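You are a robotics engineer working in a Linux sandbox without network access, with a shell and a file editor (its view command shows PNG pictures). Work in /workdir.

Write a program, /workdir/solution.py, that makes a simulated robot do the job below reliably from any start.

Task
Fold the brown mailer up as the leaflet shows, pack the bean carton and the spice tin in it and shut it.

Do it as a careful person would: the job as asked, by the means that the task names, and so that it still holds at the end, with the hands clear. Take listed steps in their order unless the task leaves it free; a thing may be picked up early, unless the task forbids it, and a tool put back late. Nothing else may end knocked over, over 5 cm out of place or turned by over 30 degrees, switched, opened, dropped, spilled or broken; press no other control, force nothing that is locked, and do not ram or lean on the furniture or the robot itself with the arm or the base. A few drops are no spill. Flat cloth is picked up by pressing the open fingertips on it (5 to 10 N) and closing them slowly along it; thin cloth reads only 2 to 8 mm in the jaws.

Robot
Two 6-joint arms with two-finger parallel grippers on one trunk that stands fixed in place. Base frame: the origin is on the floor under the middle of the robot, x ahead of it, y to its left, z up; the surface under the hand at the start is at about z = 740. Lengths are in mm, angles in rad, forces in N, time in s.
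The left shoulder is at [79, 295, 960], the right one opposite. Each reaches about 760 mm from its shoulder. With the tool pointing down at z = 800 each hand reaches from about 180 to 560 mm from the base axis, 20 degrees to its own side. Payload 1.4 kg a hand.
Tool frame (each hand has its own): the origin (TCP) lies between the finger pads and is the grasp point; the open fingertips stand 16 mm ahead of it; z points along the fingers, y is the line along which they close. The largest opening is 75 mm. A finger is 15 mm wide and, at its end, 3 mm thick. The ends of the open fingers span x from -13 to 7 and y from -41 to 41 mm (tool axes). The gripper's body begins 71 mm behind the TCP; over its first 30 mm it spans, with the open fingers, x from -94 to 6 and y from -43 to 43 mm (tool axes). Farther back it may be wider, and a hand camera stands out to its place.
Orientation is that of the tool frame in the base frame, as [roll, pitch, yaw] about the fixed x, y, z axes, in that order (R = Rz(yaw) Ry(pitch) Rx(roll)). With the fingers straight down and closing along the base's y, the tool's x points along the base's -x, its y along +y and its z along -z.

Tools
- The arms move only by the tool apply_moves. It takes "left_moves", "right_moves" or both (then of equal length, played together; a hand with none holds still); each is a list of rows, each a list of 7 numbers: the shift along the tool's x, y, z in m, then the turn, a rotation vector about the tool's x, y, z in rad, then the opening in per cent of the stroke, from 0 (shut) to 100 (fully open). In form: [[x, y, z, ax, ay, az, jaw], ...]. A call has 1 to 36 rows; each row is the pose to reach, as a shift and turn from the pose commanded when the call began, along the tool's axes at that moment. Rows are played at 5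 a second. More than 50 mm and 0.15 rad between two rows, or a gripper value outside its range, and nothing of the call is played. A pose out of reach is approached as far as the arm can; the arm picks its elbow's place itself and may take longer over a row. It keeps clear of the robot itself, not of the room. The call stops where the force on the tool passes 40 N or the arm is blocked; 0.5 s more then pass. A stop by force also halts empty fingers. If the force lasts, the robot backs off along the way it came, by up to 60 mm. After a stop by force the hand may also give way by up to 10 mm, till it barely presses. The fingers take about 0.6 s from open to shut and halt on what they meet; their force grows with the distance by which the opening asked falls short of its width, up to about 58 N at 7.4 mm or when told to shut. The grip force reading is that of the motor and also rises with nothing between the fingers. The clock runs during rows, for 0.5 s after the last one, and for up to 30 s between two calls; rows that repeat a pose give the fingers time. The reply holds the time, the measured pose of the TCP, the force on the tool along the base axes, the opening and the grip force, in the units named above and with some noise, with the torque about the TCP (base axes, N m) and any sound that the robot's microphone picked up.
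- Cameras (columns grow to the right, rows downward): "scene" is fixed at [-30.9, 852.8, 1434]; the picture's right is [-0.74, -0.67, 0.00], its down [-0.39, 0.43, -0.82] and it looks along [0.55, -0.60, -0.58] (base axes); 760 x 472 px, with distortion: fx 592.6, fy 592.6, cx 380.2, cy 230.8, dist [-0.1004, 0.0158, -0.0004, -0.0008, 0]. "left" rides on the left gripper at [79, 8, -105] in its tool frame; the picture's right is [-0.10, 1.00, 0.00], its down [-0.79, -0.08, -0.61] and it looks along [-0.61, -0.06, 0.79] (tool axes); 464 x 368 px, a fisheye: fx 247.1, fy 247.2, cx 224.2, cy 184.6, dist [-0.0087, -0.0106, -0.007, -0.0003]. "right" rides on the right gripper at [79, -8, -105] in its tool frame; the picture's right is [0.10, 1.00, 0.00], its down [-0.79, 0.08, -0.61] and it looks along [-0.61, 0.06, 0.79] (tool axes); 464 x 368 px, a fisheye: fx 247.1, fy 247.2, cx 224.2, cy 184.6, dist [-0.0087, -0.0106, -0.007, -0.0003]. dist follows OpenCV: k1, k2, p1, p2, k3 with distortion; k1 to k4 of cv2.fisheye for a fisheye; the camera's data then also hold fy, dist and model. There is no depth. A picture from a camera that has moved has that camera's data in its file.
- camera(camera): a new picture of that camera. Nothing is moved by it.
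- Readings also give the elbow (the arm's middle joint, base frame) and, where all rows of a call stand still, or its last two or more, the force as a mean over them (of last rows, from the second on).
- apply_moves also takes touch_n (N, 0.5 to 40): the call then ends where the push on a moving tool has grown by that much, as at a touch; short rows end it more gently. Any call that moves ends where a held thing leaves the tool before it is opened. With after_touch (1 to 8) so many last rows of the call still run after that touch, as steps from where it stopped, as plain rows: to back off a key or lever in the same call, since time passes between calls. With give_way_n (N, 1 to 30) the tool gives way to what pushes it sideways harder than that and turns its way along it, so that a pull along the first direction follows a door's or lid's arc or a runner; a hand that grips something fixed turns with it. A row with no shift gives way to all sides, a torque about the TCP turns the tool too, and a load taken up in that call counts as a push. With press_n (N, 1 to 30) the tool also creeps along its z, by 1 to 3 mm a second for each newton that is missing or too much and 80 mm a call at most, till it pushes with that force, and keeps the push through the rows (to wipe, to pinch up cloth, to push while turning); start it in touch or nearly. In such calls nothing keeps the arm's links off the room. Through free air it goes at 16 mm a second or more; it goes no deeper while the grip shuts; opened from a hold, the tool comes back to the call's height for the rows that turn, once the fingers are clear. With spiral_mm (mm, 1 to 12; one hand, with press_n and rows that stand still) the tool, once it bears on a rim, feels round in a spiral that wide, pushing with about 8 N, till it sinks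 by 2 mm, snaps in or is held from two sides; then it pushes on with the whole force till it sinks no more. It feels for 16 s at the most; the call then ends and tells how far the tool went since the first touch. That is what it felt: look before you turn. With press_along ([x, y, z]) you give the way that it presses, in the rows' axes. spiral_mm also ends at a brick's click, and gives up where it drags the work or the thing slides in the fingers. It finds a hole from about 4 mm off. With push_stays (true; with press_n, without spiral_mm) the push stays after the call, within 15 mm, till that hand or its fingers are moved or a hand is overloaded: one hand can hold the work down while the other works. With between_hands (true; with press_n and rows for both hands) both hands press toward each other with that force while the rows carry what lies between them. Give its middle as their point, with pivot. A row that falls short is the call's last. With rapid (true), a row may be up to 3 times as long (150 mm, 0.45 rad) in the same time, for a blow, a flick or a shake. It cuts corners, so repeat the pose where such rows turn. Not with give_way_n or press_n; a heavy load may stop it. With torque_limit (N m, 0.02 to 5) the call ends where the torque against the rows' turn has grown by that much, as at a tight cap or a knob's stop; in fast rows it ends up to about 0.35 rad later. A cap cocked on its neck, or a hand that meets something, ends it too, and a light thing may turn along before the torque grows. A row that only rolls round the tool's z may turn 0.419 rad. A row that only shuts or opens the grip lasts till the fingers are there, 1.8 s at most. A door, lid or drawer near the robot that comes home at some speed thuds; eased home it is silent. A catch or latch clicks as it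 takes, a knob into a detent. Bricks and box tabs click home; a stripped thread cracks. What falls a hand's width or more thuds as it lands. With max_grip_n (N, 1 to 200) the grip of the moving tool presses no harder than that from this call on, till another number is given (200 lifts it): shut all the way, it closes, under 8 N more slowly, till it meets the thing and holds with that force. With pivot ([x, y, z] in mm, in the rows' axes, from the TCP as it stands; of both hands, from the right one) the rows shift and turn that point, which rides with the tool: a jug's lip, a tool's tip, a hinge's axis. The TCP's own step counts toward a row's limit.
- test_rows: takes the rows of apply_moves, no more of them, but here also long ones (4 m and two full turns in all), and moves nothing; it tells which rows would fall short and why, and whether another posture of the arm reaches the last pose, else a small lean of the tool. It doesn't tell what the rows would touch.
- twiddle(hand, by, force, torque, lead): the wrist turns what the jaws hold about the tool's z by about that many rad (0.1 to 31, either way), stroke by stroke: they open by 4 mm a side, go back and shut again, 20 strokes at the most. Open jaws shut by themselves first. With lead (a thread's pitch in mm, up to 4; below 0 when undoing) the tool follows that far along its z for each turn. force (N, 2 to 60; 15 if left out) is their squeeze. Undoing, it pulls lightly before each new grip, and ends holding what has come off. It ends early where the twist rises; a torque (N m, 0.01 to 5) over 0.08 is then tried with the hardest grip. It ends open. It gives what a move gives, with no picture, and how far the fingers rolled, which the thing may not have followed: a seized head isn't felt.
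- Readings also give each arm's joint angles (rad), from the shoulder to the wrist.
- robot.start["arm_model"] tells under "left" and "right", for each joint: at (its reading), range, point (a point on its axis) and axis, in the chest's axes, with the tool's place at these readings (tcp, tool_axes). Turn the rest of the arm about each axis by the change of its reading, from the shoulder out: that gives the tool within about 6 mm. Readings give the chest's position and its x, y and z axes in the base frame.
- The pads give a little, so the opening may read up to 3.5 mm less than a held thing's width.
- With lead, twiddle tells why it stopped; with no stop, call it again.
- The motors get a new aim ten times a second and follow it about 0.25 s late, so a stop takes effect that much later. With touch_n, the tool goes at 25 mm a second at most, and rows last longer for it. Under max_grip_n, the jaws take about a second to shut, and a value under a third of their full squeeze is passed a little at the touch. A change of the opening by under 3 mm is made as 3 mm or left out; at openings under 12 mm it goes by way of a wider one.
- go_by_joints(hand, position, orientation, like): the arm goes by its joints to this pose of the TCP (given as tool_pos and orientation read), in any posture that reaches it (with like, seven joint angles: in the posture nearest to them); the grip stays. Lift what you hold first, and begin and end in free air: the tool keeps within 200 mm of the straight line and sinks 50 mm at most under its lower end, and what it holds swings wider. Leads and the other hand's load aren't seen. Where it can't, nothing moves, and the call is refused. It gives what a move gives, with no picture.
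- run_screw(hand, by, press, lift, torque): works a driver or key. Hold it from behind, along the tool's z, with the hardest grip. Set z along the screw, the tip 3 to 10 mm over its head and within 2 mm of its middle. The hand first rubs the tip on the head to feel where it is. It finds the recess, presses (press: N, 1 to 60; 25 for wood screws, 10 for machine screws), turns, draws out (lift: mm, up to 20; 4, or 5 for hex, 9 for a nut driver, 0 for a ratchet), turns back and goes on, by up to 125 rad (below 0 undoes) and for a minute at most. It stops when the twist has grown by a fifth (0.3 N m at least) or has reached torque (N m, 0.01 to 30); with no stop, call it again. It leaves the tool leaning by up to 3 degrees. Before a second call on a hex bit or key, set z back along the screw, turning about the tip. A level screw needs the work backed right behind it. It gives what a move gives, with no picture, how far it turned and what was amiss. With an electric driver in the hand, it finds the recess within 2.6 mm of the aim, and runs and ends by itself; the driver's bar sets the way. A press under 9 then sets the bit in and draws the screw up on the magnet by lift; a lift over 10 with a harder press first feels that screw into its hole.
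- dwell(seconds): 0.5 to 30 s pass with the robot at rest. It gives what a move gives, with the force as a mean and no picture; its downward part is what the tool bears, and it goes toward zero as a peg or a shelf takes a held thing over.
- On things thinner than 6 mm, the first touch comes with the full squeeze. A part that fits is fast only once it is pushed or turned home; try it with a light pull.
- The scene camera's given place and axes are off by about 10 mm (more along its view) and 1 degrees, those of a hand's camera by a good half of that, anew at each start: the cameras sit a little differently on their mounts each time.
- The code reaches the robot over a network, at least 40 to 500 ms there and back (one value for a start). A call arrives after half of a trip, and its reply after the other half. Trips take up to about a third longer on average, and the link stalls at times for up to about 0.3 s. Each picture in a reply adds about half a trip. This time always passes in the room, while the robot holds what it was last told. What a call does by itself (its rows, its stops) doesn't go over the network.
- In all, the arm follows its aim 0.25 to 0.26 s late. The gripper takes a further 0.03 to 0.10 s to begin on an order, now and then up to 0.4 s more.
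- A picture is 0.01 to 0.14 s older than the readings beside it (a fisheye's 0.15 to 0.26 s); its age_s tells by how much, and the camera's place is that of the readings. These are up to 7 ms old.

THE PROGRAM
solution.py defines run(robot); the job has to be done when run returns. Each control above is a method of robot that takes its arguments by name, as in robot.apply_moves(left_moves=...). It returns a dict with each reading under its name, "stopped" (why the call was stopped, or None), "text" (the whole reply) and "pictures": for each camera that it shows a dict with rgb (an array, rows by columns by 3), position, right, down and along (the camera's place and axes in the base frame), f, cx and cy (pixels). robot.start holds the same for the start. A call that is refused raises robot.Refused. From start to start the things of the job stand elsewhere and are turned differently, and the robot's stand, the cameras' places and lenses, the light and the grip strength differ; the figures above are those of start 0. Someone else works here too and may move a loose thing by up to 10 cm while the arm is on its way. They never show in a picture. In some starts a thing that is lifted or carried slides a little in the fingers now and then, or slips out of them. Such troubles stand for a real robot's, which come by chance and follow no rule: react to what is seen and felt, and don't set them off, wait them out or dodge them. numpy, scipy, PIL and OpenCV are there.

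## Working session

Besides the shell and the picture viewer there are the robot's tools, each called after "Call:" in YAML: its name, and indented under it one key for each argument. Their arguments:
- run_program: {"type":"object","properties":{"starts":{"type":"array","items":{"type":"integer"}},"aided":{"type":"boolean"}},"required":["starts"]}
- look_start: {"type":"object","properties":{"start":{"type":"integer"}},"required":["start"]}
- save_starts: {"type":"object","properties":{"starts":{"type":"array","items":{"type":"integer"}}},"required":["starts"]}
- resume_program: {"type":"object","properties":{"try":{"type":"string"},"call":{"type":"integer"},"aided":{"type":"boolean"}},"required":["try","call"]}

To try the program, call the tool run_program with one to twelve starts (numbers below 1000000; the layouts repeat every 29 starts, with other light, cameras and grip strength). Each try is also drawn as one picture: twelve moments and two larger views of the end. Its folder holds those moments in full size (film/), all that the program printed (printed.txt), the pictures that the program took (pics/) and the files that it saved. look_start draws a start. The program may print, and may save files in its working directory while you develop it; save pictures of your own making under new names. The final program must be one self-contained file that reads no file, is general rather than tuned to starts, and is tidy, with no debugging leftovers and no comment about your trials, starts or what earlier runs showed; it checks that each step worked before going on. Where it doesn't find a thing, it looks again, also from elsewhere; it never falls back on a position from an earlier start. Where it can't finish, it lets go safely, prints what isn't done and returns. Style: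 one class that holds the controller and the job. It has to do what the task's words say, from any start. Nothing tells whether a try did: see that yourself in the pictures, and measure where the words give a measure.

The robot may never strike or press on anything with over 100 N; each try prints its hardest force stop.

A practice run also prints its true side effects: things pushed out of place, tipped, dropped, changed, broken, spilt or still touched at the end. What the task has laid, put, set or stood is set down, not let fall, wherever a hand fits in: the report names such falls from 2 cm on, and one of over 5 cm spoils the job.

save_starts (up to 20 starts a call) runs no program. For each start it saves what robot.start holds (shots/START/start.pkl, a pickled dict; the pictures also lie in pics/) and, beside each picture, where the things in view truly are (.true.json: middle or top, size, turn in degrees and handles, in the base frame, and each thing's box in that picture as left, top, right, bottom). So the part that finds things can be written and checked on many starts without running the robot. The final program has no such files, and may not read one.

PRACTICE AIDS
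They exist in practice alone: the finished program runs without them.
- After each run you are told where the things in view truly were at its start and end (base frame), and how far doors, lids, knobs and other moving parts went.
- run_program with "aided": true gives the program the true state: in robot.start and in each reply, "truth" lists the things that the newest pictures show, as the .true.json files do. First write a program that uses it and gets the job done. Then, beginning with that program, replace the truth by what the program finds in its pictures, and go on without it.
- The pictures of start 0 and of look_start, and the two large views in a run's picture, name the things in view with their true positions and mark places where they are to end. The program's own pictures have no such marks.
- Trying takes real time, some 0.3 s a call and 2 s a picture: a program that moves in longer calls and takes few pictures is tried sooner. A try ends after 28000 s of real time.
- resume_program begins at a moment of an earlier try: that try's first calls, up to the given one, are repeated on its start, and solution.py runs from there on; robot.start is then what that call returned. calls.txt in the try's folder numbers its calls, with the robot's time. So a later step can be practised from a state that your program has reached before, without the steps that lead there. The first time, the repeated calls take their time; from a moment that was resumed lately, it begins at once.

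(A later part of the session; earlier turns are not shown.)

```bash
cd /workdir; cat src/25_track.py src/30_motion.py
```

```text
RIMS = shape_of(BLANK, step=9)
CORNER = vec(260, 150)
LABELS = np.max([painted((480, 520), [outline + CORNER]) * number
                 for number, outline in enumerate(BLANK, 1)], 0)     # the blank's panels, by the mm
LOOPS = np.transpose([np.concatenate([np.roll(part, way) for part in split(RIMS, np.arange(len(RIMS.points)))])
                      for way in (1, -1)])                           # each rim point's neighbours
ROLLS = ((0, 0, 0), (45, 10, 0), (50, 40, 65), (90, 90, 90))       # how a side wall may come to rest


def clues(view):
    """The view's brown pixels, counted for, its other pixels, counted against, and its edges."""
    brown = np.nan_to_num(2 * likeness(view, 'brown') - 1)
    down, right = np.gradient(view.tones[2])
    slopes = cv2.GaussianBlur(np.dstack([right ** 2, 2 * right * down, down ** 2]), (0, 0), 1)
    return SimpleNamespace(lens=view.lens, inward=inv(view.camera), brown=np.float32(brown),
                           shown=np.pad(~view.hidden & (view.tones[2] > 2.8), 1),
                           slopes=np.pad(slopes, ((1, 1), (1, 1), (0, 0))))


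def in_sight(points, frames):
    """Which of the points no panel hides from the camera, all given in the camera's frame."""
    rays = points @ frames[:, :3, :3]
    eyes = inv(frames)[:, None, :3, 3]
    shares = -eyes[..., 2] / (rays[..., 2] + 1e-9)
    hits = np.clip(eyes[..., :2] + shares[..., None] * rays[..., :2] + CORNER + .5, 0, (519, 479)).astype(int)
    struck = LABELS[hits[..., 1], hits[..., 0]] == np.arange(1, len(frames) + 1)[:, None]
    return ~(struck & (shares > 0) & (shares < .992)).any(0)


def support(clue, frames):
    """How well the mailer, with its panels in these frames, explains a view; in pixels."""
    frames = clue.inward @ frames
    points = placed(RIMS, frames)
    pixels = project(clue.lens, points)
    mask = painted(clue.brown.shape, split(RIMS, pixels))
    area = cv2.mean(clue.brown, mask)[0] * cv2.countNonZero(mask)
    column, row = np.clip(pixels + 1.5, 0, vec(*clue.shown.shape[::-1]) - 1).astype(int).T
    u, v = (pixels[LOOPS[:, 0]] - pixels[LOOPS[:, 1]]).T / 2
    length = np.hypot(u, v) + 1e-9
    crosswise, lengthwise = (np.sqrt(np.abs((clue.slopes[row, column] * np.c_[a * a, a * b, b * b]).sum(1)))
                             for a, b in ((v, -u), (u, v)))
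    edges = (ramp((crosswise - lengthwise) / length, 0, .05) - .3) * length
    return area + 4 * edges[clue.shown[row, column] & in_sight(points, frames)].sum()


def climb(score, state, moves, sizes):
    """The state after steps of these sizes along the moves, for as long as the score rises."""
    best = score(state)
    for size, move, way in product(sizes, moves, (1, -1)):
        while (value := score(state + way * size * move)) > best:
            best, state = value, state + way * size * move
    return state


def fit_mailer(views, box, folds, hinges):
    """The mailer's pose and folds that best explain the views, and the share of edges that agree.

    It may lie a hand's width from the box given; of its folds, only the hinges named may differ.
    """
    def unpack(state):
        return nudged(box, *state[:3] * (1, 1, .3)), {**folds, **dict(zip(hinges, state[3:]))}

    def framed(state):
        place, angles = unpack(state)
        return place @ np.array(list(panel_frames(angles).values()))

    def score(state):
        frames = framed(state)
        doubt = 3 * np.minimum(np.abs(state - expected)[3:], 40).sum()
        return sum(support(clue, frames) for clue in evidence) - doubt

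    def bent(angles):
        return np.r_[state[:3], [angles.get(name, old) for name, old in zip(hinges, state[3:])]]

    def arrange(change):
        frames = framed(state + change)
        return [(clue.lens, clue.inward @ frames) for clue in evidence]

    evidence, expected = list(map(clues, views)), vec(0, 0, 0, *map(folds.get, hinges))
    shifts, bends = np.split(np.eye(len(expected)), [3])
    grid = product((-70, 0, 70), (-70, 0, 70), range(-140, 141, 70))
    state = max((expected + shift @ shifts for shift in grid), key=score)
    state = climb(score, state, shifts, (24, 12, 6))
    for side in SIDES:
        state = max([state] + [bent(dict(zip(side_wall(side), angles))) for angles in ROLLS], key=score)
    moves = [*shifts, *bends] + [bends[hinges.index(PANELS[name][0])] - bend
                                 for name, bend in zip(hinges, bends) if PANELS[name][0] in hinges]
    for sizes in ((6, 3), (3, 1.5)):
        for name in hinges:
            state = max([state] + [bent({name: angle}) for angle in range(-30, 125, 5)], key=score)
        state = climb(score, state, moves, sizes)
    change, agreed = fit_edges([(likeness(view, 'brown'), MAILER) for view in views], arrange,
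                               np.full(len(state), 5.0), (8, 5, 3, 3))
    return *unpack(state + change), agreed


def shown_inside(item, view, box):
    """How much of the item's colour the view shows in the open box, as a share of the item's top."""
    opening, top = (project(view.lens, apply(inv(view.camera) @ box, points)) for points in (
        sampled(PANELS['floor'][3] * .9) + 66 * UP, solid(footprint(item)) + item.size[2] * UP))
    coloured = likeness(view, item.colour)[painted(view.hidden.shape, [opening]) > 0] > .6
    return coloured.sum() / cv2.contourArea(np.float32(top))
class Packer:
    """The controller and the job."""

    def __init__(self, robot):
        self.robot = robot
        self.reply = robot.start
        self.arms = {hand: self.new_arm(hand) for hand in HANDS}
        self.box = BENCH
        self.folds = dict.fromkeys(HINGES, 0.0)
        self.places = {}
        self.table, self.room, self.edge = None, np.full(PLAN.shape[:2], 99.0), None
        self.tabs, self.packed = Counter(), set()
        self.pinned, self.tries = None, Counter()
        self.assign('right')

    # ---- Arms

    def new_arm(self, hand):
        model, chest = self.reply['arm_model'][hand], vec(*self.reply['chest position'])
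        read, picture = self.read_pose(hand), self.reply['pictures'][hand]
        arm = SimpleNamespace(
            zero=np.array(model['at'])[JOINTS], limits=np.array(model['range'])[JOINTS],
            points=np.array(model['point'])[JOINTS] + chest,
            axes=np.array([unit(model['axis'][joint]) for joint in JOINTS]),
            tool=pose(orthonormal(np.transpose(model['tool_axes'])), model['tcp'] + chest),
            mount=inv(read) @ camera_pose(picture), grey=np.zeros(3),
            lens=vec(picture['f'], picture['cx'], picture['cy'], *picture['dist']),
            bias=np.zeros(6), offset=np.zeros(3), shift=np.zeros(3), drift=np.zeros(6), told=read)
        arm.q = arm.pull = self.read_joints(hand)
        arm.way = Way(read[:3, :3], apply(read, TIP), np.zeros(3), STROKE)
        return arm

    def read_pose(self, hand):
        axes = Rotation.from_euler('xyz', self.reply[hand + '_orientation']).as_matrix()
        return pose(axes, self.reply[hand + '_tool_pos'])

    def read_joints(self, hand):
        return np.array(self.reply[hand + '_joint angles'])[JOINTS]

    def read_force(self, hand):
        return np.array(self.reply.get(hand + '_mean force', self.reply[hand + '_wrist_force']))

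    def read_gap(self, hand):
        return self.reply[hand + '_finger_gap']

    def tool_pose(self, hand):
        """Where the tool truly is, as far as is known."""
        arm = self.arms[hand]
        return pose(origin=arm.shift) @ forward(arm, self.read_joints(hand) + arm.bias)

    def call(self, control, **arguments):
        self.reply = getattr(self.robot, control)(**arguments)
        self.tabs[self.mirror[0]] += self.reply['text'].count('click')
        return self.reply

    def picture(self, camera):
        return self.robot.camera(camera=camera)['pictures'][camera]

    def reaches(self, hand, way, margin=.2):
        """Whether the hand gets to the way well within its joints' ranges and off the trunk."""
        arm = self.arms[hand]
        if ((WRIST[:, :3] - TIP) @ way.axes[0] + way.tip[0] - WRIST[:, 3]).min() < TRUNK:
            return False
        way = shifted(way, 12 * unit(way.tip - arm.points[1]))
        q = inverse(arm, way)
        return (q is not None and np.abs(arm.limits.T - q).min() > margin
                and norm(way_at(arm, q).axes - way.axes) < .01)

    def command(self, arm, way):
        """The pose to ask of the soft joints so that the tips get to the way with its force."""
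        q = inverse(arm, way, arm.q)
        if q is None:
            raise Snag('a pose is out of reach')
        wrench = np.r_[way.force, np.cross(way.axes @ TIP, way.force)]
        pull = q + jacobian(*chain(arm, q)).T @ wrench / 1000 / STIFFNESS
        arm.drift = np.clip(arm.drift + (pull - arm.pull) / (.4 * FRICTION), -1, 1)
        arm.q, arm.pull, arm.way = q, pull, way
        return forward(arm, pull - arm.bias + SAG + FRICTION * arm.drift)

    def settle(self, hand):
        """Take the place where the hand has got to as its aim."""
        arm = self.arms[hand]
        arm.q = arm.pull = self.read_joints(hand) + arm.bias
        arm.way = shifted(way_at(arm, arm.q), -arm.shift)._replace(gap=arm.way.gap)

    def legs(self, ways):
        """Per leg of the ways, each moving hand's aim; a pin answers the working hand's push."""
        last = {hand: self.arms[hand].way for hand in HANDS}
        for index in range(max(map(len, ways.values()))):
            leg = {}
            for hand, path in ways.items():
                way = path[min(index, len(path) - 1)]
                leg[hand] = way._replace(tip=way.tip - self.arms[hand].shift,
                                         gap=last[hand].gap if way.gap is None else way.gap)
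            if self.pinned and self.helper not in ways:
                answer = leg[self.worker].force * [-.6, -.6, 0] - self.pinned * UP
                leg[self.helper] = last[self.helper]._replace(force=answer)
            last.update(leg)
            yield leg

    def play(self, ways, step=30, hold=0, **options):
        """Move the hands through their ways together, by at most step a row."""
        rows = []
        for leg in self.legs(ways):
            starts = {hand: self.arms[hand].way for hand in leg}
            count = max(max(norm(b.tip - a.tip) / step, norm(unspin(a.axes.T @ b.axes)) / .13,
                            norm(b.force - a.force) / 5, .5)
                        for a, b in zip(starts.values(), leg.values()))
            for share in np.linspace(0, 1, int(np.ceil(count - .01)) + 1)[1:]:
                row = {}
                for hand in leg:
                    way = blend(starts[hand], leg[hand], share)
                    row[hand] = self.command(self.arms[hand], way), way.gap
                rows += self.bridge(rows[-1] if rows else None, row)
        rows += rows[-1:] * hold
        for _ in range(12):
            rows = self.bridge(None, rows[0]) + rows[1:]
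            rows = rows[self.send(rows[:36], options):]
            if not rows:
                return
        raise Snag('a pose is out of reach')

    def bridge(self, before, row):
        """The row, after as many rows as the controller needs between it and the one before."""
        starts = {hand: before[hand][0] if before else self.arms[hand].told for hand in row}
        steps = {hand: untwist(inv(starts[hand]) @ row[hand][0]) for hand in row}
        count = 1 + int(max(max(norm(s[:3]) / 48, norm(s[3:]) / .145) for s in steps.values()))
        return [{hand: (starts[hand] @ twist(steps[hand] * index / count), row[hand][1])
                 for hand in row} for index in range(1, count + 1)]

    def send(self, rows, options):
        """Play rows of poses and gaps; gives how many were played."""
        poses = {hand: [self.arms[hand].told] + [row[hand][0] for row in rows] for hand in rows[0]}
        reply = self.call('apply_moves', **options, **{
            hand + '_moves': [[*untwist(inv(poses[hand][0]) @ row[hand][0]) / np.repeat([1000, 1], 3),
                               np.clip(100 * row[hand][1] / STROKE, 0, 100)] for row in rows]
            for hand in poses})
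        if reply['stopped']:
            for hand in HANDS:
                self.arms[hand].told = self.read_pose(hand)
            slipped = re.search(r'row (\d+).*held thing left', reply['text'])
            if not slipped:
                raise Snag(reply['stopped'])
            return max(1, int(slipped[1]))
        count, lacks = len(rows), dict.fromkeys(poses, 0)
        for hand, row, mm, rad in re.findall(SHORTFALL, reply['text']):
            count, lacks[hand] = int(row), float(mm) + 200 * float(rad)
        for hand in poses:
            before, step = poses[hand][count - 1], untwist(inv(poses[hand][count - 1]) @ poses[hand][count])
            share = 1 - lacks[hand] / (norm(step[:3]) + 200 * norm(step[3:]) + 1e-6)
            self.arms[hand].told = before @ twist(max(0, share) * step)
        if count == len(rows) and max(lacks.values()) > 20:
            raise Snag('a pose is out of reach')
        return count

    def surfaces(self):
        """Points all over the mailer and the items, as they are known to stand."""
        points = [apply(self.box, placed(FACES, list(panel_frames(self.folds).values())))]
        return np.concatenate(points + [apply(place, block(item).points)
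                                        for item, place in self.places.items() if place is not None])

    def clearance(self, hand, load):
        """A function that tells how near the arm comes to anything at given joint angles."""
        arm, other = self.arms[hand], self.arms[HANDS[hand == 'left']]
        others, sizes = balls(other, other.q, other.way.gap)
        things = KDTree(self.surfaces())

        def at(q):
            middles, radii = balls(arm, q, arm.way.gap)
            radii[-1] += load
            gaps = np.minimum(things.query(middles)[0], (cdist(middles, others) - sizes).min(1))
            x, y, z = middles[6:].T
            near = [z - TABLE, np.hypot(np.maximum(x - 157, 0), np.maximum(z - 1000, 0)),
                    lookup(self.room, cells(middles[6:]), 99) + np.maximum(z - TABLE - 300, 30)]
            gaps[6:] = np.min([gaps[6:], *near], 0)
            return (gaps - radii).min()

        return at

    def find_path(self, hand, way, load):
        """Joint angles that lead to the way, the shortest of the paths that keep best clear."""
        arm, clearance = self.arms[hand], self.clearance(hand, load)
        nodes = [arm.q, inverse(arm, shifted(way, -arm.shift))]
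        if nodes[1] is None:
            raise Snag('a pose is out of reach')
        tried = {}
        while True:
            lengths = cdist(nodes * LEVERS, nodes * LEVERS) + 1
            for edge, cost in tried.items():
                lengths[edge] = lengths[edge[::-1]] = lengths[edge] + cost
            before = shortest_path(lengths, indices=1, return_predecessors=True)[1]
            edges = [(0, before[0])]
            while edges[-1][1] != 1:
                edges.append((edges[-1][1], before[edges[-1][1]]))
            fresh = [edge for edge in edges if edge not in tried]
            for a, b in fresh:
                steps = np.linspace(nodes[a], nodes[b], 2 + int(lengths[a, b] / 20))
                cramps = [max(0, 22 - clearance(q)) ** 2 for q in steps]
                tried[a, b] = tried[b, a] = np.mean(cramps) * lengths[a, b] / 8
            if len(nodes) == 2 and tried[0, 1] > 30:
                nodes += self.detours(arm, nodes)
            elif not fresh:
                return np.concatenate([
                    np.linspace(nodes[a], nodes[b], 2 + int(norm((nodes[a] - nodes[b]) * LEVERS) / 32))[1:]
                    for a, b in edges])

    def detours(self, arm, ends):
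        """Joint angles with the hand drawn back, up or to its own side from both ends of a move."""
        nodes, side = [], vec(0, np.sign(arm.points[0, 1]), 0)
        for q in (*ends, np.mean(ends, 0)):
            way = way_at(arm, q)
            nodes += [inverse(arm, shifted(way, up * UP - back * way.axes[:, 2] + out * side), q)
                      for back, up, out in DETOURS]
            nodes += [np.clip(q - rise * vec(0, .3, .3, -.3, 0, 0), *(arm.limits + (.15, -.15)).T)
                      for rise in (1, 2)]
        return [q for q in nodes if q is not None]

    def jump(self, hand, way, load=0):
        """Go to a way through free air, with a load that reaches this far round the fingertips."""
        arm = self.arms[hand]
        gap = arm.way.gap if way.gap is None else min(way.gap, arm.way.gap)
        path = [way_at(arm, q)._replace(gap=gap) for q in self.find_path(hand, way, load)]
        self.play({hand: path + [way]}, step=45)

    def withdraw(self):
        """Ease off, let go and draw both hands back along their fingers."""
        self.pinned = None
        for hand in (self.worker, self.helper):
            self.settle(hand)
            arm, gap = self.arms[hand], self.read_gap(hand)
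            way = shifted(arm.way, arm.shift)._replace(gap=min(STROKE, gap + 20) if gap > 1.5 else 0)
            with suppress(Snag):
                self.play({hand: [way]}, hold=2, max_grip_n=200)
                self.play({hand: [shifted(way, 15 * UP - 50 * way.axes[:, 2])]})
        for hand in HANDS:
            self.settle(hand)

    # ---- Moves in the mailer's frame

    def assign(self, worker, side=1):
        """Name the working hand; with side -1 all ways are mirrored to the mailer's left."""
        self.worker, self.helper = worker, HANDS[worker == 'left']
        self.mirror = vec(side, 1, 1)

    def way(self, axes, tip, force=(0, 0, 0), gap=None):
        frame = self.box[:3, :3] * self.mirror
        return Way(frame @ axes * self.mirror[[1, 0, 2]], apply(self.box, tip * self.mirror),
                   frame @ force, gap)

    def work(self, *ways, **options):
        self.play({self.worker: ways}, **options)

    def help(self, *ways, **options):
        self.play({self.helper: ways}, **options)

    def tip(self, hand):
        return apply(inv(self.box) @ self.tool_pose(hand), TIP) * self.mirror

    def land(self, hand, way):
        """Lower the fingertips onto the surface on which the way lies, and learn their height."""
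        self.play({hand: [way._replace(tip=way.tip + 7 * UP)]})
        for depth in range(-3, 16, 2):
            self.play({hand: [way._replace(tip=way.tip - depth * UP)]}, step=3, hold=1)
            height = apply(self.tool_pose(hand), TIP)[2] - way.tip[2]
            push = self.read_force(hand)[2]
            if push > 9 or (push > 4.5 and height + depth > 2.5):
                self.arms[hand].shift = self.arms[hand].shift - (height + .07 * push) * UP
                return
        raise Snag('the fingers have met no surface')

    def bear_down(self, hand, way, push):
        """Press the fingertips on a surface; gives the force to ask for that push."""
        arm = self.arms[hand]
        self.land(hand, way)
        self.settle(hand)
        anchor = arm.way._replace(tip=arm.way.tip + arm.shift)
        self.play({hand: [anchor._replace(force=-.6 * push * UP)]}, hold=1)
        asked = push * np.clip(.6 * push / max(self.read_force(hand)[2], 1), .5, 1.5)
        self.play({hand: [anchor._replace(force=-asked * UP)]}, hold=1)
        return asked

    def pin(self, axes, x, y, push=20):
        """Hold the mailer's floor down with the helping hand while the other one works."""
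        self.jump(self.helper, self.way(axes, (x, y, 50), gap=0))
        self.pinned = self.bear_down(self.helper, self.way(axes, (x, y, 3)), push)

    def let_up(self, hand, height=25):
        arm = self.arms[hand]
        eased = arm.way._replace(tip=arm.way.tip + arm.shift, force=np.zeros(3))
        self.play({hand: [eased, eased._replace(tip=eased.tip + height * UP)]})

    def unpin(self, height=25):
        self.pinned = None
        self.let_up(self.helper, height)
```

```bash
cd /workdir; cat src/40_look.py src/45_plan.py src/50_job.py
```

```text
    # ---- Looking

    def view(self, hand):
        """A picture from the hand at rest."""
        self.call('dwell', seconds=.5)
        return self.develop(SimpleNamespace(hand=hand, rgb=self.picture(hand)['rgb'],
                                            q=self.read_joints(hand), gap=self.read_gap(hand)))

    def develop(self, view):
        """Give the view its camera's pose and its colours, as far as the hand is known."""
        arm = self.arms[view.hand]
        view.lens, view.camera = arm.lens, camera_at(arm, view.q)
        view.hidden = hand_mask(view.rgb.shape[:2], arm.lens, arm.mount, view.gap)
        view.tones = tones(view.rgb) - arm.grey[:, None, None]
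        return view

    def calibrate(self, views):
        """Learn from views of the flat blank where it lies and where the hands truly are."""
        def arms_with(change):
            return {hand: corrected(self.arms[hand], own)
                    for hand, own in zip(HANDS, np.split(change[3:], 2))}

        def arrange(change):
            arms, blank = arms_with(change), nudged(box, *change[:3]) @ pose(origin=1.5 * UP)
            return ([(arm.lens, [inv(arm.mount)]) for arm in arms.values()]
                    + [(arms[view.hand].lens, [inv(camera_at(arms[view.hand], view.q)) @ blank])
                       for view in views])

        sights = []
        for hand, arm in self.arms.items():
            own = [view for view in views if view.hand == hand]
            sights.append(finger_sight(own))
            change, _ = fit_edges(sights[-1:], lambda change: [(arm.lens, [inv(twist(change) @ arm.mount)])],
                                  MOUNT_SPREAD, (28, 14, 7, 3))
            arm.mount = twist(change) @ arm.mount
            arm.grey = arm.grey + table_tone([self.develop(view) for view in own])
        views = [self.develop(view) for view in views]
        box, _ = search_plan(plan_evidence(views, 'brown'), BLANK)
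        sights += [(likeness(view, 'brown'), MAILER) for view in views]
        change, agreed = fit_edges(sights, arrange, np.r_[30, 30, 6, ARM_SPREAD, ARM_SPREAD],
                                   (36, 24, 16, 10, 6, 3, 3))
        self.box, self.arms = nudged(box, *change[:3]), arms_with(change)
        return agreed

    def look_around(self, hand, spots):
        """Views from spots that are given for the left hand."""
        side, views = 1 if hand == 'left' else -1, []
        for x, y, z, azimuth, tilt in spots:
            self.jump(hand, Way(aim(side * azimuth, tilt), vec(x, side * y, z), np.zeros(3), None))
            views.append(self.view(hand))
        self.stand_by(hand)
        return views

    def stand_by(self, hand):
        self.jump(hand, Way(aim(0, 0), vec(310, 330 if hand == 'left' else -330, 940), np.zeros(3), None))

    def survey(self):
        """Find the blank, the table's free top and the items."""
        self.stand_by('right')
        for _ in range(3):
            arms = deepcopy(self.arms)
            views = [view for hand in HANDS for view in self.look_around(hand, SURVEY)]
            if self.calibrate(views) > .6:
                break
            for hand in HANDS:
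                self.arms[hand] = arms[hand]
                self.arms[hand].told = self.read_pose(hand)
        else:
            raise Snag('the blank is not to be seen')
        for hand in HANDS:
            self.settle(hand)
        self.map_table([self.develop(view) for view in views])
        self.choose_places()

    def map_table(self, views):
        """Find the items, and chart how far the table's edges and the furniture are."""
        table, self.edge = bare_table(views, covered([self.box], BLANK))
        ahead = PLAN[..., 0] - self.edge
        self.table = depth_in(grown(table, 60) & (ahead > 0))
        for item in ITEMS:
            self.places[item] = self.locate(item, views)
            if self.places[item] is not None:
                table = table | grown(covered([self.places[item]], [footprint(item)]), 45)
        holes = cv2.connectedComponents(np.uint8(table == 0))[1]
        table = table | (np.bincount(holes.ravel())[holes] < 1200)
        self.table = depth_in(table & (ahead > 0))
        self.room = depth_in(table | (ahead < 70)) - depth_in((table == 0) & (ahead >= 70))

    def locate(self, item, views):
        """Where the item lies on the table in these views, or None."""
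        evidence = plan_evidence(views, item.colour, item.size[2] / 2)
        place, score = search_plan(np.where(self.table > 0, evidence, -1), [footprint(item)])
        change, agreed = fit_edges(
            [(likeness(view, item.colour), block(item)) for view in views],
            lambda change: [(view.lens, [inv(view.camera) @ nudged(place, *change)]) for view in views],
            vec(10, 10, 10), (12, 8, 4, 3))
        self.last = score, agreed
        return nudged(place, *change) if score > .25 and agreed > .3 else None

    def vantage(self, hand, target, offset):
        """A way from which the camera, about the offset from the target, has it in clear view."""
        arm = self.arms[hand]
        for drop, share in product((0, 30, 60), np.linspace(0, 1, 9)):
            spot = target + offset - drop * UP
            spot = spot + share * (vec(310, arm.points[0, 1], spot[2]) - spot)
            ray = target - spot
            axes = aim(np.degrees(np.arctan2(ray[1], ray[0])),
                       np.degrees(np.arctan2(norm(ray[:2]), -ray[2])) - 16)
            way = Way(axes, spot + axes @ (TIP - arm.mount[:3, 3]), np.zeros(3), STROKE)
            if self.reaches(hand, way, .12):
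                return way
        raise Snag('there is no place to look from')

    def view_mailer(self):
        """Views of the whole mailer from both sides."""
        points = apply(self.box, placed(MAILER, list(panel_frames(self.folds).values())))
        middle, views = (points.min(0) + points.max(0)) / 2, []
        for hand, side in zip(HANDS, SIDES):
            self.stand_by(HANDS[side > 0])
            for x, y, z in ((-170, 90, 360), (-100, 260, 375)):
                offset = vec(max(x, 250 - middle[0]), side * y, TABLE + z - middle[2])
                self.jump(hand, self.vantage(hand, middle, offset))
                self.play({hand: [shifted(self.arms[hand].way, self.arms[hand].shift)]}, hold=1)
                views.append(self.view(hand))
        return views

    def inspect(self, hinges):
        """See where the mailer is, how these hinges stand and what lies in it."""
        for _ in range(2):
            expected, views = self.box, self.view_mailer()
            box, folds, agreed = fit_mailer(views, self.box, self.folds, hinges)
            if agreed < .35:
                box, folds, agreed = fit_mailer(views, self.box, self.folds, HINGES)
            if agreed < .25:
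                raise Snag('the mailer is not to be made out')
            self.box, self.folds = box, folds
            if self.off(expected) < 60:
                break
        for side in filter(self.rolled, SIDES):
            self.folds.update(dict.fromkeys([*side_wall(side), *ears(side), *WALLS.values()], 89.7))
        self.packed |= {item for item, place in self.places.items() if place is None and self.rolled(1)
                        and max(shown_inside(item, view, self.box) for view in views) > .2}

    def height(self, name):
        """How high the far edge of a panel stands above the table."""
        outline = solid(PANELS[name][3])
        far = outline[norm(np.cross(outline - PANELS[name][1], PANELS[name][2]), axis=1).argmax()]
        return apply(panel_frames(self.folds)[name], far)[2] - 1.5

    # ---- Making room

    def crowding(self, frames, points, margin=20):
        """How much the points come too near to the furniture as they ride through the frames."""
        return np.mean([max(0, margin - least(self.room, apply(frame, points))) for frame in frames])

    def route(self, start, goal, points):
        """Poses from the start to the goal, bowed aside as far as the furniture asks."""
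        frames = between(start, goal)
        shares = np.sin(np.linspace(0, np.pi, len(frames)))
        routes = [[nudged(frame, *bow * share, 0) for frame, share in zip(frames, shares)] for bow in BOWS]
        costs = [self.crowding(route, points) + norm(bow) / 50 for route, bow in zip(routes, BOWS)]
        return routes[np.argmin(costs)]

    def choose_places(self):
        """Choose the station for the long walls, with the lid to one side, and the bench for the rest."""
        def station(side, shift):
            return flat_pose(STATION, shift - 40 * side, -90 - 90 * side)

        def cost(choice):
            side, shift = choice
            goal = station(*choice)
            return (self.crowding([goal], MAILER.points) + abs(shift) / 7
                    + abs(wrap(yaw_of(goal) - yaw_of(self.box))) / 3 - 8 * side)

        choice = min(product((1, -1), range(-90, 91, 15)), key=cost)
        self.side, self.station = choice[0], station(*choice)
        reach = sampled(SIDE_ROOM + mirrored(SIDE_ROOM))
        self.bench = nudged(BENCH, *min(
            product((0, -5), range(-90, 91, 30), (-3, 0, 3)), key=lambda change:
            self.crowding([nudged(BENCH, *change)], reach, 10) + norm(change * vec(.3, .1, .5))))

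    def clear_way(self):
        """Move the items to where neither the mailer nor the hands will sweep."""
        walls = placed(MAILER, list(panel_frames({**self.folds, 'front': 80, 'back': 80}).values()))
        swept = (covered(self.route(self.box, self.station, MAILER.points), [hull(MAILER.points)])
                 | covered(self.route(self.station, self.bench, walls), [hull(walls)])
                 | covered([self.station], [WALL_ROOM * vec(self.side, 1)])
                 | covered([self.bench], [SIDE_ROOM + mirrored(SIDE_ROOM)]))
        free = np.minimum(depth_in(swept == 0) - depth_in(swept), self.table + 10)
        for item in ITEMS:
            self.find(item)
            if least(free, apply(self.places[item], sampled(footprint(item)))) < 22:
                self.park(item, free)

    def park(self, item, free):
        """Move the item to a near spot that lies deep in the free field and suits the hand."""
        grip = self.pick(item, (12, 22, 0, 35, -12, -24))
        place, rim = self.places[item], sampled(footprint(item), 15)
        changes = np.array(list(product(*[range(-300, 301, 20)] * 2, range(-90, 91, 30))))
        costs = [norm(change * vec(.06, .06, .03)) - min(40, least(free, apply(nudged(place, *change), rim)))
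                 for change in changes]
        spots = (nudged(place, *changes[index]) for index in np.argsort(costs))
        spot = next((spot for spot in spots if self.handles(item, spot, grip)
                     and self.handles(item, spot, aim(0, item.tilt), aim(180, item.tilt))), place)
        self.set_down(item, spot, grip)

    def plan_slide(self, frames):
        """Both hands' ways from two spots on the blank, through as many of the frames as can be."""
        def strain(tracks):
            reaches = [norm((track - self.arms[hand].points[0])[:, :2], axis=1)
                       for hand, track in zip(HANDS, tracks)]
            return np.abs(np.array(reaches) - 380).max() - norm(tracks[0][0] - tracks[1][0]) / 3

        for count in sorted({max(2, round(share * len(frames))) for share in (1, .7, .5, .3)})[::-1]:
            tracks = [np.array([apply(frame, spot) for frame in frames[:count]]) for spot in SPOTS]
            tracks = [track for track in tracks
                      if track[:, 0].min() > self.edge + 15 and least(self.room, track) > 60]
            for pair in sorted(permutations(tracks, 2), key=strain):
                if norm(pair[0][0] - pair[1][0]) > 170 and (pair[0] - pair[1])[:, 1].min() > 70:
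                    ways = {hand: self.leaning(hand, track) for hand, track in zip(HANDS, pair)}
                    if all(ways.values()) and min(map(self.apart, *ways.values())) > 20:
                        return frames[count - 1], ways
        raise Snag('the fingers find no hold on the blank')

    def leaning(self, hand, track):
        """Ways along the track, with the fingers as steep as the reach allows, or None."""
        reach = norm((track - self.arms[hand].points[0])[:, :2], axis=1)
        for azimuth in (35, 15, 55, 75):
            ways = [Way(aim(azimuth if hand == 'right' else -azimuth, tilt), tip, np.zeros(3), 0)
                    for tip, tilt in zip(track, np.interp(reach, [440, 570], [9, 30]))]
            if all(self.reaches(hand, way) for way in
                   (shifted(ways[0], 60 * UP), shifted(ways[-1], 60 * UP), ways[-1], *ways[::3])):
                return ways

    def apart(self, *ways):
        """How near the arms come to each other with the hands at these ways."""
        (left, sizes), (right, radii) = (balls(self.arms[hand], inverse(self.arms[hand], way), 0)
                                         for hand, way in zip(HANDS, ways))
        return (cdist(left, right) - sizes[:, None] - radii).min()

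    # ---- Moving the blank

    def slide(self, goal, push=13):
        """Drag the blank toward the goal under two fingertips, which go farther as they slip on it."""
        beyond = nudged(goal, *.17 * (goal - self.box)[:2, 3], .17 * wrap(yaw_of(goal) - yaw_of(self.box)))
        end, ways = self.plan_slide(self.route(self.box, beyond, MAILER.points))
        for hand in HANDS:
            first = ways[hand][0]
            self.jump(hand, shifted(first, 50 * UP))
            self.land(hand, first)
            self.play({hand: [first._replace(force=-push * UP)]})
            ways[hand] = [b._replace(force=push * (.45 * (b.tip - a.tip) / max(norm(b.tip - a.tip), 2) - UP))
                          for a, b in zip(ways[hand], ways[hand][1:])]
        for first in range(0, len(ways['left']), 4):
            self.play({hand: ways[hand][first:first + 4] for hand in HANDS}, step=8, hold=1)
            for hand in HANDS:
                height = apply(self.tool_pose(hand), TIP)[2] - TABLE - 3 + .07 * push
                self.arms[hand].shift = self.arms[hand].shift - np.clip(height, -1.5, 1.5) * UP
        self.box = nudged(end, *.2 * (self.box - end)[:2, 3], .2 * wrap(yaw_of(self.box) - yaw_of(end)))
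        for hand in HANDS:
            self.let_up(hand, 60)

    # ---- Folding

    def pry(self, axes, edge, inward, hinge, push, lift, upto, follow=0):
        """Raise a panel that lies flat by the friction of a fingertip pushed against its edge."""
        edge, inward, hinge = vec(*edge, 0), vec(*inward, 0), vec(*hinge, 0)
        before = edge - 10 * inward
        self.jump(self.worker, self.way(axes, before + 25 * UP, gap=0))
        self.land(self.worker, self.way(axes, before))
        height = 2
        for inset in (-10, -4, 3, 5):
            self.work(self.way(axes, edge + inset * inward + height * UP), step=5, hold=1)
            height += .7 * (1.3 - self.tip(self.worker)[2])
        self.work(*[self.way(axes, edge + 3 * inward - UP, share * push * inward - 3 * UP)
                    for share in (0, 0, .33, .67, 1)], hold=1)
        ways = []
        for angle in range(0, upto + 1, 2):
            swing = hinged(hinge, np.cross(UP, inward), angle)
            point = apply(swing, edge + .5 * UP)
            force = swing[:3, :3] @ (push * inward + lift * min(1, angle / 18) * UP)
            turned = spin(follow * unspin(swing[:3, :3])) @ axes
            ways.append(self.way(turned, point + 3 * inward, force))
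        self.work(*ways)
        self.work(self.way(turned, point - 8 * inward + 5 * UP),
                  self.way(turned, before + (point[2] + 5) * UP), step=20)

    def on_wall(self, end, angle, reach=58, depth=None, force=1):
        """A way with the fingertips at the outer face of the back (end 1) or the front wall."""
        c, s = cos_sin(angle)
        outward, inward = vec(0, end * c, s), vec(0, -end * s, c)
        depth = np.interp(angle, [70, 130], [4.5, 2]) if depth is None else depth
        tip = vec(28 * (end < 0), end * 61.7, 1.5) + reach * outward - depth * inward
        if end > 0:
            axes = across(np.interp(angle, [12, 25, 50, 70, 136, 155], [62, 66, 66, 58, 44, 28]),
                          np.interp(angle, [65, 110], [22, 12]))
        else:
            axes = across(np.interp(angle, [60, 136], [-55, -46]), 15)
        load = np.interp(angle, [105, 132, 144], [300, 500, 900] if end > 0 else [300, 300, 650])
        drag = np.interp(angle, [128, OVER, 152], [0, .45, .15]) * (end > 0)
        return self.way(axes, np.maximum(tip, (-np.inf, -np.inf, 2)),
                        force * load / reach * (inward - drag * outward), 0)

    def wall_angle(self, end):
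        """The angle of a wall, as told by the fingertips that press on it."""
        _, y, z = self.tip(self.worker) - vec(0, end * 61.7, 1.5)
        return np.degrees(np.arctan2(z, end * y) - np.arcsin(2 / np.hypot(y, z)))

    def raise_wall(self, end):
        """Get behind a wall that stands off the table, and push it well past upright."""
        rest = self.folds[WALLS[end]]
        start = min(70, rest)
        behind = self.on_wall(end, max(0, start - 12), 95, 12, 0)
        self.jump(self.worker, shifted(behind, 25 * UP * (end < 0)))
        self.work(behind, self.on_wall(end, start, 58, 14, 0), step=15)
        for angles in np.array_split(np.linspace(start, OVER, 16), 4):
            self.work(*[self.on_wall(end, a, force=np.interp(a, [rest, 125], [.2, 1])) for a in angles], hold=1)

    def crease_wall(self, end, target=153):
        """Press a raised wall down to the target, so that it will spring back to upright."""
        angle = OVER
        for _ in range(8):
            short = target - self.wall_angle(end)
            if short < 1.5 or norm(self.read_force(self.worker)) > 26:
                break
            angles = angle + np.linspace(0, min(5, short + 1), 4)[1:]
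            self.work(*[self.on_wall(end, a) for a in angles], hold=1)
            angle = angles[-1]
        self.folds[WALLS[end]] = min(86, .647 * (self.wall_angle(end) - 18))
        self.work(self.on_wall(end, OVER), step=6)

    def release_wall(self, end):
        self.work(*[self.on_wall(end, a, force=np.interp(a, [90, 150], [0, .8])) for a in range(130, 80, -10)],
                  self.on_wall(end, 70, 70, 25, 0))

    def bend_front(self, target):
        """Reach under the lid and tip the floor up, so that the pinned front wall takes a set."""
        def lifting(angle, force=0):
            swing = hinged(vec(0, -61.6, 1.5), (1, 0, 0), angle)
            return self.way(across(62, 22), apply(swing, (0, 116, -2)), force * swing[:3, 2])

        self.work(*[self.way(across(lean, 22), (0, y, z)) for lean, y, z in UNDER_LID], step=15)
        for angles in np.array_split(np.arange(5, target + 1, 5), 4):
            self.work(*[lifting(a, 2) for a in angles], hold=1)
        self.work(*[lifting(a) for a in range(target, 4, -10)])

    def carry(self, goal):
        """Slide the half-folded mailer to the goal by its front wall."""
        c, s = cos_sin(self.folds['front'])
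        grip = vec(25, -61.6 - 42 * c, 42 * s)
        axes = across(0, next((tilt for tilt in (15, 22, 29) if self.reaches(
            self.worker, self.way(across(0, tilt), grip + 70 * UP), .1)), 36))
        self.jump(self.worker, self.way(axes, grip + 70 * UP, gap=36))
        self.work(self.way(axes, grip), hold=1)
        self.work(self.way(axes, grip, gap=0), hold=3, max_grip_n=20)
        self.settle(self.worker)
        arm = self.arms[self.worker]
        held = inv(self.box) @ pose(arm.way.axes, arm.way.tip + arm.shift + 3 * UP)
        points = placed(MAILER, list(panel_frames(self.folds).values()))
        poses = [frame @ held for frame in self.route(self.box, goal, points)]
        ways = [Way(frame[:3, :3], frame[:3, 3], np.zeros(3), 0) for frame in poses]
        self.work(*ways, hold=2)
        self.box = goal
        self.work(ways[-1]._replace(tip=ways[-1].tip - 3 * UP, gap=36), hold=3, max_grip_n=200)
        self.let_up(self.worker, 70)

    def fold_ear(self, end, target):
        """Sweep the front (end -1) or the back ear in and past square, low over the floor."""
        axes = aim(135, 47) @ rz(106) if end > 0 else aim(160, 52) @ rz(76)

        def behind(angle):
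            c, s = cos_sin(angle)
            return self.way(axes, (100 + 44 * c + 5 * s, end * (64 - 44 * s + 6 * c), 16))

        self.jump(self.worker, self.way(axes, (195, end * 114, 45), gap=0))
        self.work(self.way(axes, (180, end * 114, 15)), self.way(axes, (128, end * 114, 15)))
        self.work(*[behind(a) for a in [*range(-50, target, 20), target]], step=12, hold=1)
        self.work(behind(110), self.way(axes, (130, end * 10, 25)), self.way(axes, (205, end * 10, 70)))

    def roll_side(self):
        """Raise a side wall, roll its inner wall over the ears and pinch the two together."""
        def finger(x, z, lean, force=(0, 0, 0), gap=0):
            return self.way(along(lean, 25), vec(x, -8, z) + ry(lean) @ (gap / 2, 0, 0), force, gap)

        def on_outer(angle):
            c, s = cos_sin(angle)
            reach, depth = np.interp(angle, [30, 70], [118, 110]), np.interp(angle, [20, 45], [12, 3])
            return finger(103.3 + reach * c + depth * s, max(3, 1.5 + reach * s - depth * c), 58,
                          2.2 * vec(-s, 0, c), np.interp(angle, [45, 90], [0, 58]))

        def on_inner(angle):
            c, s = cos_sin(angle)
            x, z = 103.3 - 42 * s + 3 * c, 69.5 + 42 * c + 3 * s
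            return finger(x, z, min(58, np.degrees(np.arctan2(z - 55, 111 - x))),
                          np.interp(angle, [70, 110], [5, 3]) * vec(-c * (c > 0), 0, -s),
                          min(58, np.hypot(z - 55, 111 - x)))

        side = self.mirror[0]
        if self.folds['ridge', side] + self.folds['inner', side] > 60:
            self.jump(self.worker, finger(180, 75, 56, gap=58))
            self.work(finger(111, 87, 56, gap=58), *map(on_inner, (40, 55, 70)), step=12)
        else:
            under = np.clip(self.height(('inner', side)) - 13, 4, 9)
            self.jump(self.worker, finger(262, 30, 45))
            self.work(finger(262, under + 2, 58), finger(222, under, 58), step=15)
            self.work(*map(on_outer, range(10, 91, 10)), step=15)
            self.work(*map(on_inner, range(10, 71, 15)), step=12)
        self.work(*map(on_inner, range(80, 111, 10)), step=12)
        self.work(finger(68, 40, 0, -3 * UP, 43), finger(76, 24, 0, -3 * UP, 36), step=8, hold=1)
        self.work(finger(76, 24, 0, gap=36)._replace(gap=0), hold=4, max_grip_n=25)
        self.work(self.way(along(0, 25), (100, -8, 24)), hold=2)
        self.work(self.way(along(0, 25), (100, -8, 24), gap=17), hold=2, max_grip_n=200)

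    def press_tabs(self, side):
        """From astride a rolled wall, press on its top with the palm till both tabs have clicked."""
        axes, y, z = along(0, 46), 28, 21
        self.work(self.way(axes, (100, y, 26)), step=8)
        self.work(self.way(axes, (100, y, 24), gap=10), hold=5)
        for _ in range(16):
            _, drag, push = self.box[:3, :3].T @ self.read_force(self.worker)
            if push > (26 if self.tabs[side] > 1 else 34):
                break
            if self.read_gap(self.worker) < 9.2:
                for gap in (15, 10):
                    self.work(self.way(axes, (100, y, z), gap=gap), hold=4)
            y, z = y + np.clip(.6 * drag, -5, 2) * (push > 6), z - np.interp(push, [6, 30], [3.5, 1.5])
            self.work(self.way(axes, (100, y, z)), step=3, hold=1)
        self.work(self.way(axes, (100, y, z + 8)), self.way(axes, (100, 28, 22)), step=5)
        self.work(self.way(axes, (100, 28, 22), gap=36), hold=2)
        self.work(self.way(along(0, 25), (100, -8, 110)))
```

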